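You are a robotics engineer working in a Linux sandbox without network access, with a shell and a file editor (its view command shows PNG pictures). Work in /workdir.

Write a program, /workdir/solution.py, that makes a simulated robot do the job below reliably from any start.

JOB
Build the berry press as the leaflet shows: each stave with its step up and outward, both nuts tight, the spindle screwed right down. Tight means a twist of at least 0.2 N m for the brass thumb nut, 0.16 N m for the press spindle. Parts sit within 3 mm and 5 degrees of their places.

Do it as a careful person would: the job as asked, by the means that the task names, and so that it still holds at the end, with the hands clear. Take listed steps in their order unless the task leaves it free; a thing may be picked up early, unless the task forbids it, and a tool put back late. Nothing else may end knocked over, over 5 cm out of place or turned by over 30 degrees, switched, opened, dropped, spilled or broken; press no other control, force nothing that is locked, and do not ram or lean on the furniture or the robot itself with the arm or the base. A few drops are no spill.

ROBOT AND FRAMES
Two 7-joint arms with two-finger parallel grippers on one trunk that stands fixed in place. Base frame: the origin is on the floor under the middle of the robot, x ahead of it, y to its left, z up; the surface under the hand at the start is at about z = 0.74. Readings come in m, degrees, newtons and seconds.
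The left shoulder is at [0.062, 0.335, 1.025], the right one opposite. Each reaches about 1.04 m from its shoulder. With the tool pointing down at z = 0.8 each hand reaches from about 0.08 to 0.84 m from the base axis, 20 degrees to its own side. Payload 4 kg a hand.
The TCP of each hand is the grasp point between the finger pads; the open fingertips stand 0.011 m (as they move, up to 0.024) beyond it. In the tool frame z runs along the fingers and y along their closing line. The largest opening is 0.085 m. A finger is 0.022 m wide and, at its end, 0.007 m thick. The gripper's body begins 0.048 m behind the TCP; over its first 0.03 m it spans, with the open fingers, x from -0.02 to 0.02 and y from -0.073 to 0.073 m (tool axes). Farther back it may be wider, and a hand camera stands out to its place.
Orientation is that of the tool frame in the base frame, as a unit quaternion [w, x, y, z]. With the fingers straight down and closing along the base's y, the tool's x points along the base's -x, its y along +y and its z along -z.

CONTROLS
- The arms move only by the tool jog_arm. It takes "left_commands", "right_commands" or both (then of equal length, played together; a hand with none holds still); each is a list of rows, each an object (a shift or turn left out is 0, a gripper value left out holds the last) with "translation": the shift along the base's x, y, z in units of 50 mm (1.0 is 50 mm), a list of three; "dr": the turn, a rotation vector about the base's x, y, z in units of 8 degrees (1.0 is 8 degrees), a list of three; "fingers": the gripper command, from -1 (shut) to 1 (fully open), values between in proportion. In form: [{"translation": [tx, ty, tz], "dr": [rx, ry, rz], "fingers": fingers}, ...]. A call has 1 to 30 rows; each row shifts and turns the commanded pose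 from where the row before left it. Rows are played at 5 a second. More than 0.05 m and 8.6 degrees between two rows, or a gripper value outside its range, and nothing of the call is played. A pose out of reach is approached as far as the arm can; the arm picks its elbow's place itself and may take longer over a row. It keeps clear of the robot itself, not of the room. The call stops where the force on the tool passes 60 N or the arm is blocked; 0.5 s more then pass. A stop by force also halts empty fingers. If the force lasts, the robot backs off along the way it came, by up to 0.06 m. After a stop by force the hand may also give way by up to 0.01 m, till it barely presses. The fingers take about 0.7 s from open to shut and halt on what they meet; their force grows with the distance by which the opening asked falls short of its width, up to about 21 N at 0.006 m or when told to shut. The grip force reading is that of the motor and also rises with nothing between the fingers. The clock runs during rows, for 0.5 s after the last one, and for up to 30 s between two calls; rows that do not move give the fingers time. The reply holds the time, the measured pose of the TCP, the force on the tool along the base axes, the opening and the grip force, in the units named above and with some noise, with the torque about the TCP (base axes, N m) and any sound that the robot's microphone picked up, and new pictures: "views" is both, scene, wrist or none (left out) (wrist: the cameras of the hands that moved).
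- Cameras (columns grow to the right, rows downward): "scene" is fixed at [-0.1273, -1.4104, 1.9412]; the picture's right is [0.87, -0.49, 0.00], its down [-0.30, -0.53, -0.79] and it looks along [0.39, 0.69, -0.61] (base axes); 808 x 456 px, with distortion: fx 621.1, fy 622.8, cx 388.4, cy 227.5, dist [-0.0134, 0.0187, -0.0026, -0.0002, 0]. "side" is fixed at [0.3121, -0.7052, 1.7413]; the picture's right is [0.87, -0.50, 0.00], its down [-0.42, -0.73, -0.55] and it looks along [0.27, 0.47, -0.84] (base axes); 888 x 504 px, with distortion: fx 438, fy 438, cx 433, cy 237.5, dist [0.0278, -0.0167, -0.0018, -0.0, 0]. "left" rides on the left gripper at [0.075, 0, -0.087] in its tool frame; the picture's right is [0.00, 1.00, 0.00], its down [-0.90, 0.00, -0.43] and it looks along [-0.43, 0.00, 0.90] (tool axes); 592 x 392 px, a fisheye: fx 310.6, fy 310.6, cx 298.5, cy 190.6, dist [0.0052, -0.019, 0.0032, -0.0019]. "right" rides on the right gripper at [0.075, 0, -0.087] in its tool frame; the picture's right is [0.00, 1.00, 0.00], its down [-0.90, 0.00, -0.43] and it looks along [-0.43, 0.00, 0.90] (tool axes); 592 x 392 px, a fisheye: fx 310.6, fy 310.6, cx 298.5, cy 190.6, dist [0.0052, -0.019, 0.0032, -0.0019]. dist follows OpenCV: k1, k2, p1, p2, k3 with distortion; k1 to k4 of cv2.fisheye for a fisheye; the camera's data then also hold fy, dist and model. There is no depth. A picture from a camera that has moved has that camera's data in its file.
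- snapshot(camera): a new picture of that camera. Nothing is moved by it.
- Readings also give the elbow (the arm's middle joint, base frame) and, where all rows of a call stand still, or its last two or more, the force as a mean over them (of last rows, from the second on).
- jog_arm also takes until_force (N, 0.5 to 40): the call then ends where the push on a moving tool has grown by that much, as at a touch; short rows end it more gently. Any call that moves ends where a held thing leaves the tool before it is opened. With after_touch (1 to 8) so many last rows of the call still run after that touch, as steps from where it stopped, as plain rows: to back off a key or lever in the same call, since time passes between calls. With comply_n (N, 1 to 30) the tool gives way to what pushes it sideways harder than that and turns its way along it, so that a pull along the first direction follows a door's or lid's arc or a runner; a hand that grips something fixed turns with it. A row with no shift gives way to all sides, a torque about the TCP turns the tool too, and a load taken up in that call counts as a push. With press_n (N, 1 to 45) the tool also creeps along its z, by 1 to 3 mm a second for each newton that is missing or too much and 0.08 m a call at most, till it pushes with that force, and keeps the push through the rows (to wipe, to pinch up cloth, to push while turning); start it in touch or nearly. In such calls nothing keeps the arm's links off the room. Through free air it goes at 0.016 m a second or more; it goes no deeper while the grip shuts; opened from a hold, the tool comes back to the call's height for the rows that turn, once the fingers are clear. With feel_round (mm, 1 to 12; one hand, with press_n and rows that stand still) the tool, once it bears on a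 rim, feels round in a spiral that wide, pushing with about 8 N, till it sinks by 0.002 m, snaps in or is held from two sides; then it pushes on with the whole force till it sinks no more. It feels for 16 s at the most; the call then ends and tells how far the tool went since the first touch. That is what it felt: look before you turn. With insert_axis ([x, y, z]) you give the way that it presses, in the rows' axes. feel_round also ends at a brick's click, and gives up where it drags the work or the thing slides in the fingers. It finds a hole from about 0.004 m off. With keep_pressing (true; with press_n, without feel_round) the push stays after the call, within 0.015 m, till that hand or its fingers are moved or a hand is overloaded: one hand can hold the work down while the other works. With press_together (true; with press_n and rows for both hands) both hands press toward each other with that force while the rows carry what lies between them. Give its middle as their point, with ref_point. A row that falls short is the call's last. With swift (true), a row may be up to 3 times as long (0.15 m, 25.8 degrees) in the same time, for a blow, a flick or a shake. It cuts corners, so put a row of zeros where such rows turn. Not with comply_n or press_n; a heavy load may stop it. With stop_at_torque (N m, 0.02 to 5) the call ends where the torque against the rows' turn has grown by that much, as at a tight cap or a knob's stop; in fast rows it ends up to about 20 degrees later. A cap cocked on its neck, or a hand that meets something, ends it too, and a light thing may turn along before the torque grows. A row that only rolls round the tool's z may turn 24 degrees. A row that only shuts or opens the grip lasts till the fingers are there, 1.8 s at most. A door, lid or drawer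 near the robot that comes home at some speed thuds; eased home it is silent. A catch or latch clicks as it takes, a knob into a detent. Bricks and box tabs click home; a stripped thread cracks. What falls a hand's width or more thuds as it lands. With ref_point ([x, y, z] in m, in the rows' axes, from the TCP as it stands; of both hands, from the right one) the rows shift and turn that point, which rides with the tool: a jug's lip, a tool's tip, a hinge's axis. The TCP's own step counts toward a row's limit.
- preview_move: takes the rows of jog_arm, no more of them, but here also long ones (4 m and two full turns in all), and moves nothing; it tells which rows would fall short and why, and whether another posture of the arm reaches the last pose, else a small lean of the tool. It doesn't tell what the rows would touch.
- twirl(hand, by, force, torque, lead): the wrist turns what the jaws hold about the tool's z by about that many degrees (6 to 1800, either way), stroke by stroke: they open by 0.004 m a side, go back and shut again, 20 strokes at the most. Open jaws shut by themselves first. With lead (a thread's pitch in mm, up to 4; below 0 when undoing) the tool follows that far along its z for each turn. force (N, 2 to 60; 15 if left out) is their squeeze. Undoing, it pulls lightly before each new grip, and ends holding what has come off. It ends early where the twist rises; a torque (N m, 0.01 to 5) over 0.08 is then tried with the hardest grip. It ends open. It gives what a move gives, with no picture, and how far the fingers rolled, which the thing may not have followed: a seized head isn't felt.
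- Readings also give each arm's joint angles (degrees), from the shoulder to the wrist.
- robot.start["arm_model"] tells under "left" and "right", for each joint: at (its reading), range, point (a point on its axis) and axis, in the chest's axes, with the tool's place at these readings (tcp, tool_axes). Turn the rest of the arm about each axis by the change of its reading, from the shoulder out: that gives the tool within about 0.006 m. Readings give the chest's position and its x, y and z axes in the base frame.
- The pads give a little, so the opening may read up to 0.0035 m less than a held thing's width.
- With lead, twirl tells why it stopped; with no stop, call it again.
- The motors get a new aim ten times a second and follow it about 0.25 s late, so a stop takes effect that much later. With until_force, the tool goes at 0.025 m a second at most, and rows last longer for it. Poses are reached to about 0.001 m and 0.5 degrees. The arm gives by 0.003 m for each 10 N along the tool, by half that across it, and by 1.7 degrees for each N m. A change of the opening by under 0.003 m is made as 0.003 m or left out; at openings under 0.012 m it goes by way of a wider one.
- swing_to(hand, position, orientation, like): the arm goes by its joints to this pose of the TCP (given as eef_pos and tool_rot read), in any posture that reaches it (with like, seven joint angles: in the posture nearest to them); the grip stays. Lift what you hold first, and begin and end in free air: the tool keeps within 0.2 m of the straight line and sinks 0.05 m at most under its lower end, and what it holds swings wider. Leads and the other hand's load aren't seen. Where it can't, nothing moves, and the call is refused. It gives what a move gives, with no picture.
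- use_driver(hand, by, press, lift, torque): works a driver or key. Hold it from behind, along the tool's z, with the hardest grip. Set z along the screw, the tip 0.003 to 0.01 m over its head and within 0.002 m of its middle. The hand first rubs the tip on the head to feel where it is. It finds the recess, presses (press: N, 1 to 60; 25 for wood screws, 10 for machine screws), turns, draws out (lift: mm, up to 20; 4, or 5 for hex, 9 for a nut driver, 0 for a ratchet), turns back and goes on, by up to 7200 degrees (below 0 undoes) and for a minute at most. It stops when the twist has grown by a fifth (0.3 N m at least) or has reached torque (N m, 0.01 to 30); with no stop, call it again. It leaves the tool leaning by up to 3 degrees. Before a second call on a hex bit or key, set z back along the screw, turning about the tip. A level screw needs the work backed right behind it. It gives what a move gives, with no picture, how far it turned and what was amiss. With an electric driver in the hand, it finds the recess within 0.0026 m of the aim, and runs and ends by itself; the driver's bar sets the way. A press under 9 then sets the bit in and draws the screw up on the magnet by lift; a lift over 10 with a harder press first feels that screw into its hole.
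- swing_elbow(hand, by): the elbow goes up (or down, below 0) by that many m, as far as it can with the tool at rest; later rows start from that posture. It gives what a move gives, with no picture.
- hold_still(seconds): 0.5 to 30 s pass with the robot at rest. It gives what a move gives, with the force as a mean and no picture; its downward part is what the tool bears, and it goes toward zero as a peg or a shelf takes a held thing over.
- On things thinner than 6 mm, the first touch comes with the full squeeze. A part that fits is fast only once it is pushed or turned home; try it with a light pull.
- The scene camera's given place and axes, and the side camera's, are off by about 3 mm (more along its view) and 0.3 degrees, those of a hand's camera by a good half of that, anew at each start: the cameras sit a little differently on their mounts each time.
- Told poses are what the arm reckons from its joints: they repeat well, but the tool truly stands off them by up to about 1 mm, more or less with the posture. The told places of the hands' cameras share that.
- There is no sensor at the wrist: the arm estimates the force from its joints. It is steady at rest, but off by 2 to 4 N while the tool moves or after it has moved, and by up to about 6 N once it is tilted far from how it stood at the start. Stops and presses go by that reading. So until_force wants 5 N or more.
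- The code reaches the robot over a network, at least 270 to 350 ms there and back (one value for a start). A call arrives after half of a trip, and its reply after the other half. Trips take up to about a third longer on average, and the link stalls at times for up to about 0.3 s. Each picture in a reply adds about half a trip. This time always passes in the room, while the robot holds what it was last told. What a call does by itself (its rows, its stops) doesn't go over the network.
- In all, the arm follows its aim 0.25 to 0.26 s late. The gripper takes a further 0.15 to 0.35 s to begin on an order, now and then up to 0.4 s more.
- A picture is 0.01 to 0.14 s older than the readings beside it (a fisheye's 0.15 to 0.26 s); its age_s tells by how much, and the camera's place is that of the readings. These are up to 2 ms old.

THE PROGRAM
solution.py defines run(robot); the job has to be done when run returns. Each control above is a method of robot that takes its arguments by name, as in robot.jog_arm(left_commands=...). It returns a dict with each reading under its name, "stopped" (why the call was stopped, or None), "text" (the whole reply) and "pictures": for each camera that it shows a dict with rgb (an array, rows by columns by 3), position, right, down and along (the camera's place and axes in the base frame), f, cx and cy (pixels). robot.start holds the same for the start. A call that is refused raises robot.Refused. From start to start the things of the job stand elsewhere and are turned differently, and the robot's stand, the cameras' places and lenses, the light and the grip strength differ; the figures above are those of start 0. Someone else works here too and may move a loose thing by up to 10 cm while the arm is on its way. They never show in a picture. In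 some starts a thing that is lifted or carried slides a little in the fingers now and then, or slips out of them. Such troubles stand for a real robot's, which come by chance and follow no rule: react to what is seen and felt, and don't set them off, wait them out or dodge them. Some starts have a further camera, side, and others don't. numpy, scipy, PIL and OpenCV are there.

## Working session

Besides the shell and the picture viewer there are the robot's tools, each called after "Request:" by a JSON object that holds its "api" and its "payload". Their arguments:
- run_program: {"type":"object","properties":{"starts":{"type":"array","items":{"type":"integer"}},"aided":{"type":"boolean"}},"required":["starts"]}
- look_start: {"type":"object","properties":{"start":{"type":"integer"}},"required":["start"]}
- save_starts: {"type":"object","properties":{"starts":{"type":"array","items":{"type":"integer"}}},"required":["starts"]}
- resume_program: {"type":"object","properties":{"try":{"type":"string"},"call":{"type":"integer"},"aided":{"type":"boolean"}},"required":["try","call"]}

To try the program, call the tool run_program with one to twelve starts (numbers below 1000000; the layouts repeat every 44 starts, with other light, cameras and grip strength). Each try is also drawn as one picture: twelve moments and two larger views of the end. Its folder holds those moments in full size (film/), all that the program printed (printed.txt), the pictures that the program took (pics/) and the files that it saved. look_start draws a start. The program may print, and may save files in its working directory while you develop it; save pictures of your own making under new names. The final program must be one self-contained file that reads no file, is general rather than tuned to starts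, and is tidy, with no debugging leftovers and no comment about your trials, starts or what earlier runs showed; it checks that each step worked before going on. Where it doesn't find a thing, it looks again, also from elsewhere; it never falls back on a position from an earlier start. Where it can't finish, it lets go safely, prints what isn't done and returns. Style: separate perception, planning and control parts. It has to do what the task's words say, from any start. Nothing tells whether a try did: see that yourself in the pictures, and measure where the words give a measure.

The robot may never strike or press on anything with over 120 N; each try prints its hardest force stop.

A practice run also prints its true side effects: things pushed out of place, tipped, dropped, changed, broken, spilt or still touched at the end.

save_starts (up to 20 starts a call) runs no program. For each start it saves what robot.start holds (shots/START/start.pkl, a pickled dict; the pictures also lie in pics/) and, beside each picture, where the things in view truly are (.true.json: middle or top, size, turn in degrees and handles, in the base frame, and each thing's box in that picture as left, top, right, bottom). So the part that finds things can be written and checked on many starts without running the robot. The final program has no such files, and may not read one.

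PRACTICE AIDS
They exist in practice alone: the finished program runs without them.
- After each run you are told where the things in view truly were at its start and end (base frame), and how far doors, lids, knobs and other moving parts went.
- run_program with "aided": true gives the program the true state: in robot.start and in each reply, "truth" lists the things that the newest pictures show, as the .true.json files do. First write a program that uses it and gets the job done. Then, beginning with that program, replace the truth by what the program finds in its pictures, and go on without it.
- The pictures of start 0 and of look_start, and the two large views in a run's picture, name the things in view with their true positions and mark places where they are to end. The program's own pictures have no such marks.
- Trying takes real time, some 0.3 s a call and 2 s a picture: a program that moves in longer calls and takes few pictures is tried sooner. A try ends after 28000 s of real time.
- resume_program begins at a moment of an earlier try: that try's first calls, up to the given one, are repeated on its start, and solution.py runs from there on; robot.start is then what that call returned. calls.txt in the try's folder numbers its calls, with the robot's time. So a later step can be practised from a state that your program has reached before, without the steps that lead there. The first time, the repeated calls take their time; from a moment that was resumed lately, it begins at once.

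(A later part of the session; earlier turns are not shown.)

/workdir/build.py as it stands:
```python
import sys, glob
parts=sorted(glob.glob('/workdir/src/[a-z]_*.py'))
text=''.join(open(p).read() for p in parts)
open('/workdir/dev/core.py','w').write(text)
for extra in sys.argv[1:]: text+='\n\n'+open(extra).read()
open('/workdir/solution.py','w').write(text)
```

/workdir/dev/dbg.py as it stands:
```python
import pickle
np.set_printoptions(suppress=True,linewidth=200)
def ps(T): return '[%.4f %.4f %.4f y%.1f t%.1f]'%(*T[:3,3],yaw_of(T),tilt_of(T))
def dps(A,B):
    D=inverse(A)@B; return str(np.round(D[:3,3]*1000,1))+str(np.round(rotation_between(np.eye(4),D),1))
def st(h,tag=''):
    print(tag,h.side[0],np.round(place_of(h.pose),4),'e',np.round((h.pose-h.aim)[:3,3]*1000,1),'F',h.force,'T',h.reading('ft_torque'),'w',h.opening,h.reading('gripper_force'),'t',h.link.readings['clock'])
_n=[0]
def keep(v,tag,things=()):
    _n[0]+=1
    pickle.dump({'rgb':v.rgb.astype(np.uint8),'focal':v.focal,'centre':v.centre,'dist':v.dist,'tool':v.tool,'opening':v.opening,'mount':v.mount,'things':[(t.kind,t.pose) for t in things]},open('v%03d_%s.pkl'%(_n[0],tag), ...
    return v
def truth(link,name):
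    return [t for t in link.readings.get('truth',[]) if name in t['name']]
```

View /workdir/runs/077_start37/film.png

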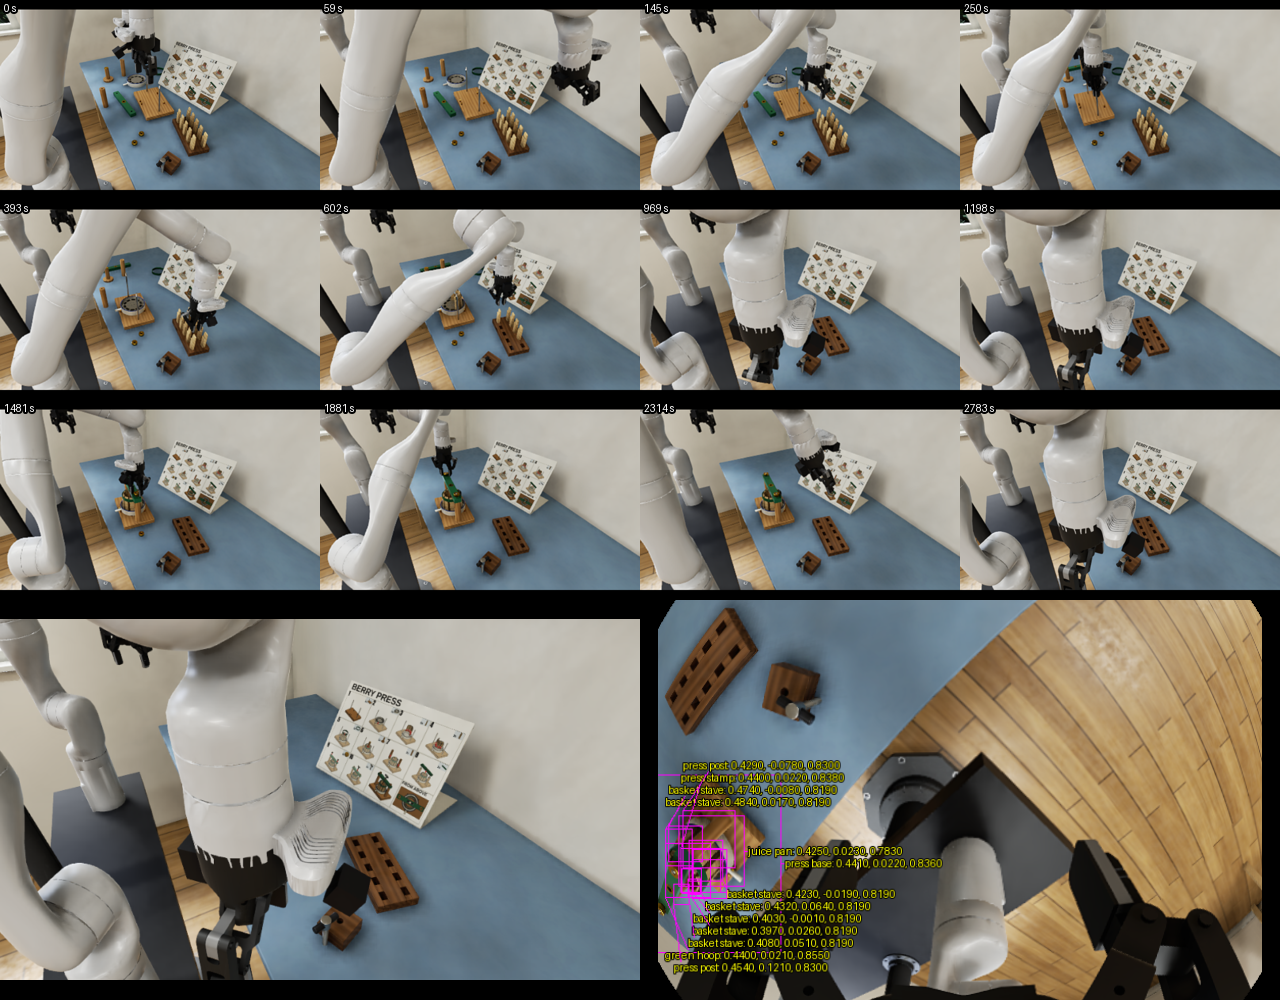

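```bash
cd /workdir; ls; wc -l src/*; cat mk.sh; ls runs/077_start37 runs/077_start37/pics | head -50; cat runs/077_start37/printed.txt | head -30
```

```text
build.py
dev
lg
log.txt
mk.sh
mont.py
pics
runs
shots
solution.py
src
start0
v
   272 src/a_geometry.py
   138 src/b_shapes.py
   313 src/c_vision.py
   568 src/d_scene.py
   544 src/e_planning.py
   189 src/f_control.py
   366 src/g_skills.py
   408 src/h_job.py
  2798 total
#!/bin/bash
# usage: mk.sh [RUN:START step] [LAST]
cd /workdir; : > /tmp/opt.py
if [ -n "$1" ] && [ "$1" != "-" ]; then d=$(printf %03d ${1%:*})_start${1#*:}; echo "RESUME=('$d','$2')" >> /tmp/opt.py; echo $d $(grep -h "saved $2 " runs/$d/log.txt | tail -1); fi
[ -n "$3" ] && echo "LAST=$3" >> /tmp/opt.py
python3 build.py dev/dbg.py dev/h/common.py dev/h/full.py /tmp/opt.py $EXTRA; python3 -m pyflakes dev/core.py 2>/dev/null
runs/077_start37:
calls.txt
film
film.png
pics
printed.txt
solution.py

runs/077_start37/pics:
000_left.json
000_left.png
000_right.json
000_right.png
000_scene.json
000_scene.png
000_side.json
000_side.png
009_left.json
009_left.png
012_left.json
012_left.png
015_left.json
015_left.png
017_left.json
017_left.png
020_left.json
020_left.png
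027_right.json
027_right.png
029_right.json
029_right.png
032_right.json
032_right.png
035_right.json
035_right.png
037_right.json
037_right.png
044_left.json
044_left.png
046_left.json
046_left.png
049_left.json
049_left.png
055_right.json
055_right.png
057_right.json
057_right.png
060_right.json
060_right.png
064_right.json
Trouble: the left hand stopped in row 5 (left hand): the held thing left the tool; the commanded pose is now the measured one.
Trouble: no hand can get at the spindle.
Trouble: no hand can get at the spindle.
Trouble: no hand can get at the spindle.
Trouble: no hand can get at the spindle.
Trouble: no hand can get at the spindle.
Trouble: no hand can get at the spindle.
Trouble: no hand can get at the spindle.
Trouble: no hand can get at the spindle.
Trouble: no hand can get at the spindle.
Trouble: no hand can get at the spindle.
Trouble: no hand can get at the spindle.
Trouble: no hand can get at the spindle.
Giving up, as it failed 12 times. Not done: starting the spindle, screwing the spindle down.
```

View /workdir/v/ends.png

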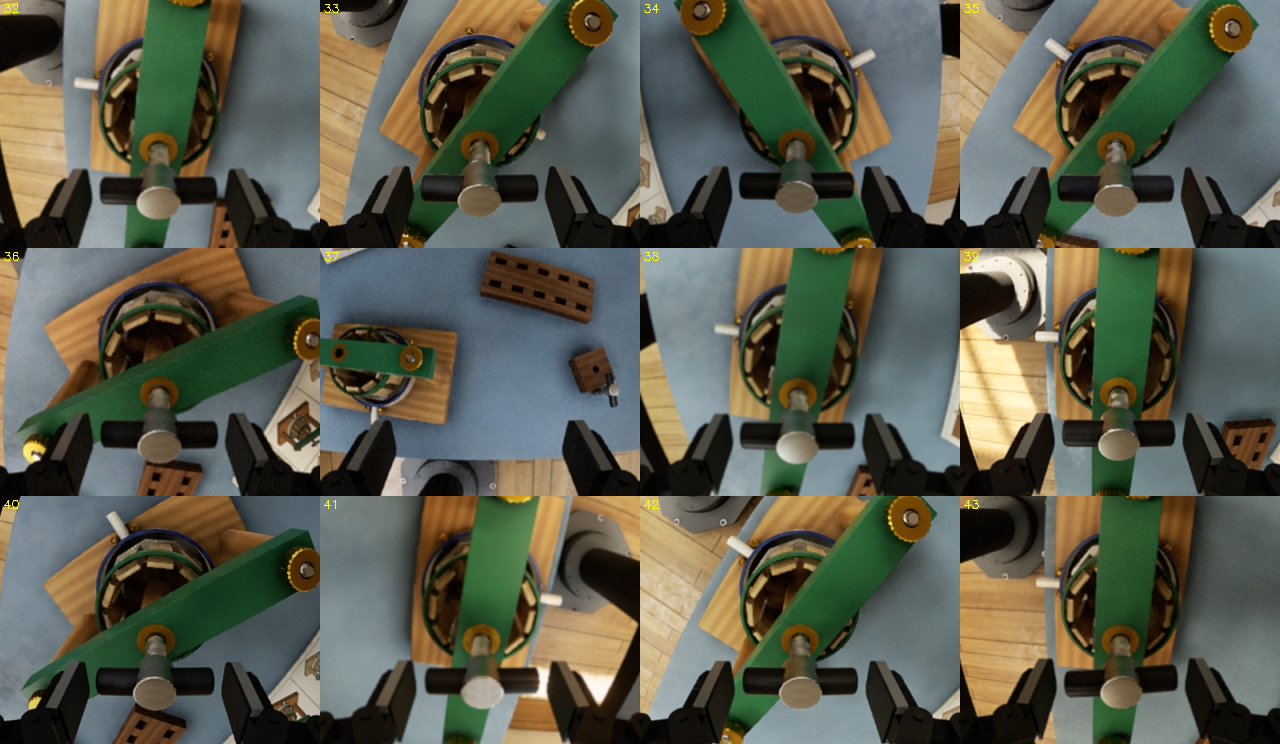

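Request:
{"api": "look_start", "payload": {"start": 37}}

```text
clock: 0.0
left_eef_pos: [0.5176, 0.1652, 1.0275]
left_tool_rot: [0.0, 0.001, 1.0, 0.0]
left_wrist_force: [0.0, 0.0, 0.0]
left_ft_torque: [0.0, 0.0, 0.0]
left_grip_width: 0.0852
left_gripper_force: 0.2
left_joint angles: [-3.9, 30.6, -40.2, 76.3, 19.4, 80.0, 144.4]
left_elbow: [0.2699, 0.3511, 1.389]
right_eef_pos: [0.4154, -0.1977, 1.0872]
right_tool_rot: [0.001, 0.001, 1.0, 0.0]
right_wrist_force: [0.0, 0.0, 0.0]
right_ft_torque: [0.0, 0.0, 0.0]
right_grip_width: 0.0852
right_gripper_force: 0.1
right_joint angles: [-29.5, 21.9, -71.5, 87.2, 20.9, 85.8, 137.7]
right_elbow: [0.1871, -0.4131, 1.417]
chest position: [0.0002, -0.0001, 1.0249]
chest axes: [[1.0, -0.0004, 0.0], [0.0004, 1.0, 0.0], [0.0, 0.0, 1.0]]
pictures: runs/078_start37/pics/000_scene.png, runs/078_start37/pics/000_right.png, runs/078_start37/pics/000_left.png, runs/078_start37/pics/000_side.png
```

```bash
cd /workdir; ls runs/077_start37/pics | grep png | tail -30 | tr '\n' ' '; tail -30 runs/077_start37/calls.txt | cut -c1-200
```

```text
918_left.png 920_left.png 922_left.png 927_right.png 929_right.png 931_right.png 933_right.png 935_right.png 942_left.png 944_left.png 946_left.png 948_left.png 950_left.png 955_right.png 957_right.png 959_right.png 961_right.png 964_right.png 971_left.png 973_left.png 975_left.png 977_left.png 979_left.png 983_right.png 985_right.png 987_right.png 989_right.png 991_right.png 997_left.png 999_left.png 1038 2703.2 s jog_arm
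1039 2709.2 s swing_to
1040 2710.3 s jog_arm
1041 2713.2 s jog_arm
1042 2714.4 s jog_arm
1043 2717.3 s jog_arm
1044 2718.5 s jog_arm
1045 2721.2 s jog_arm
1046 2722.4 s jog_arm
1047 2724.7 s jog_arm
1048 2725.9 s jog_arm
1049 2728.3 s jog_arm
1050 2729.6 s jog_arm
1051 2733.5 s jog_arm
1052 2737.7 s swing_to
1053 2738.8 s jog_arm
1054 2741.7 s jog_arm
1055 2742.9 s jog_arm
1056 2745.8 s jog_arm
1057 2747.1 s jog_arm
1058 2749.9 s jog_arm
1059 2751.2 s jog_arm
1060 2753.6 s jog_arm
1061 2754.9 s jog_arm
1062 2757.2 s jog_arm
1063 2758.5 s jog_arm
1064 2773.5 s jog_arm
1065 2774.6 s jog_arm
1066 2778.3 s jog_arm
1067 2782.6 s swing_to
```

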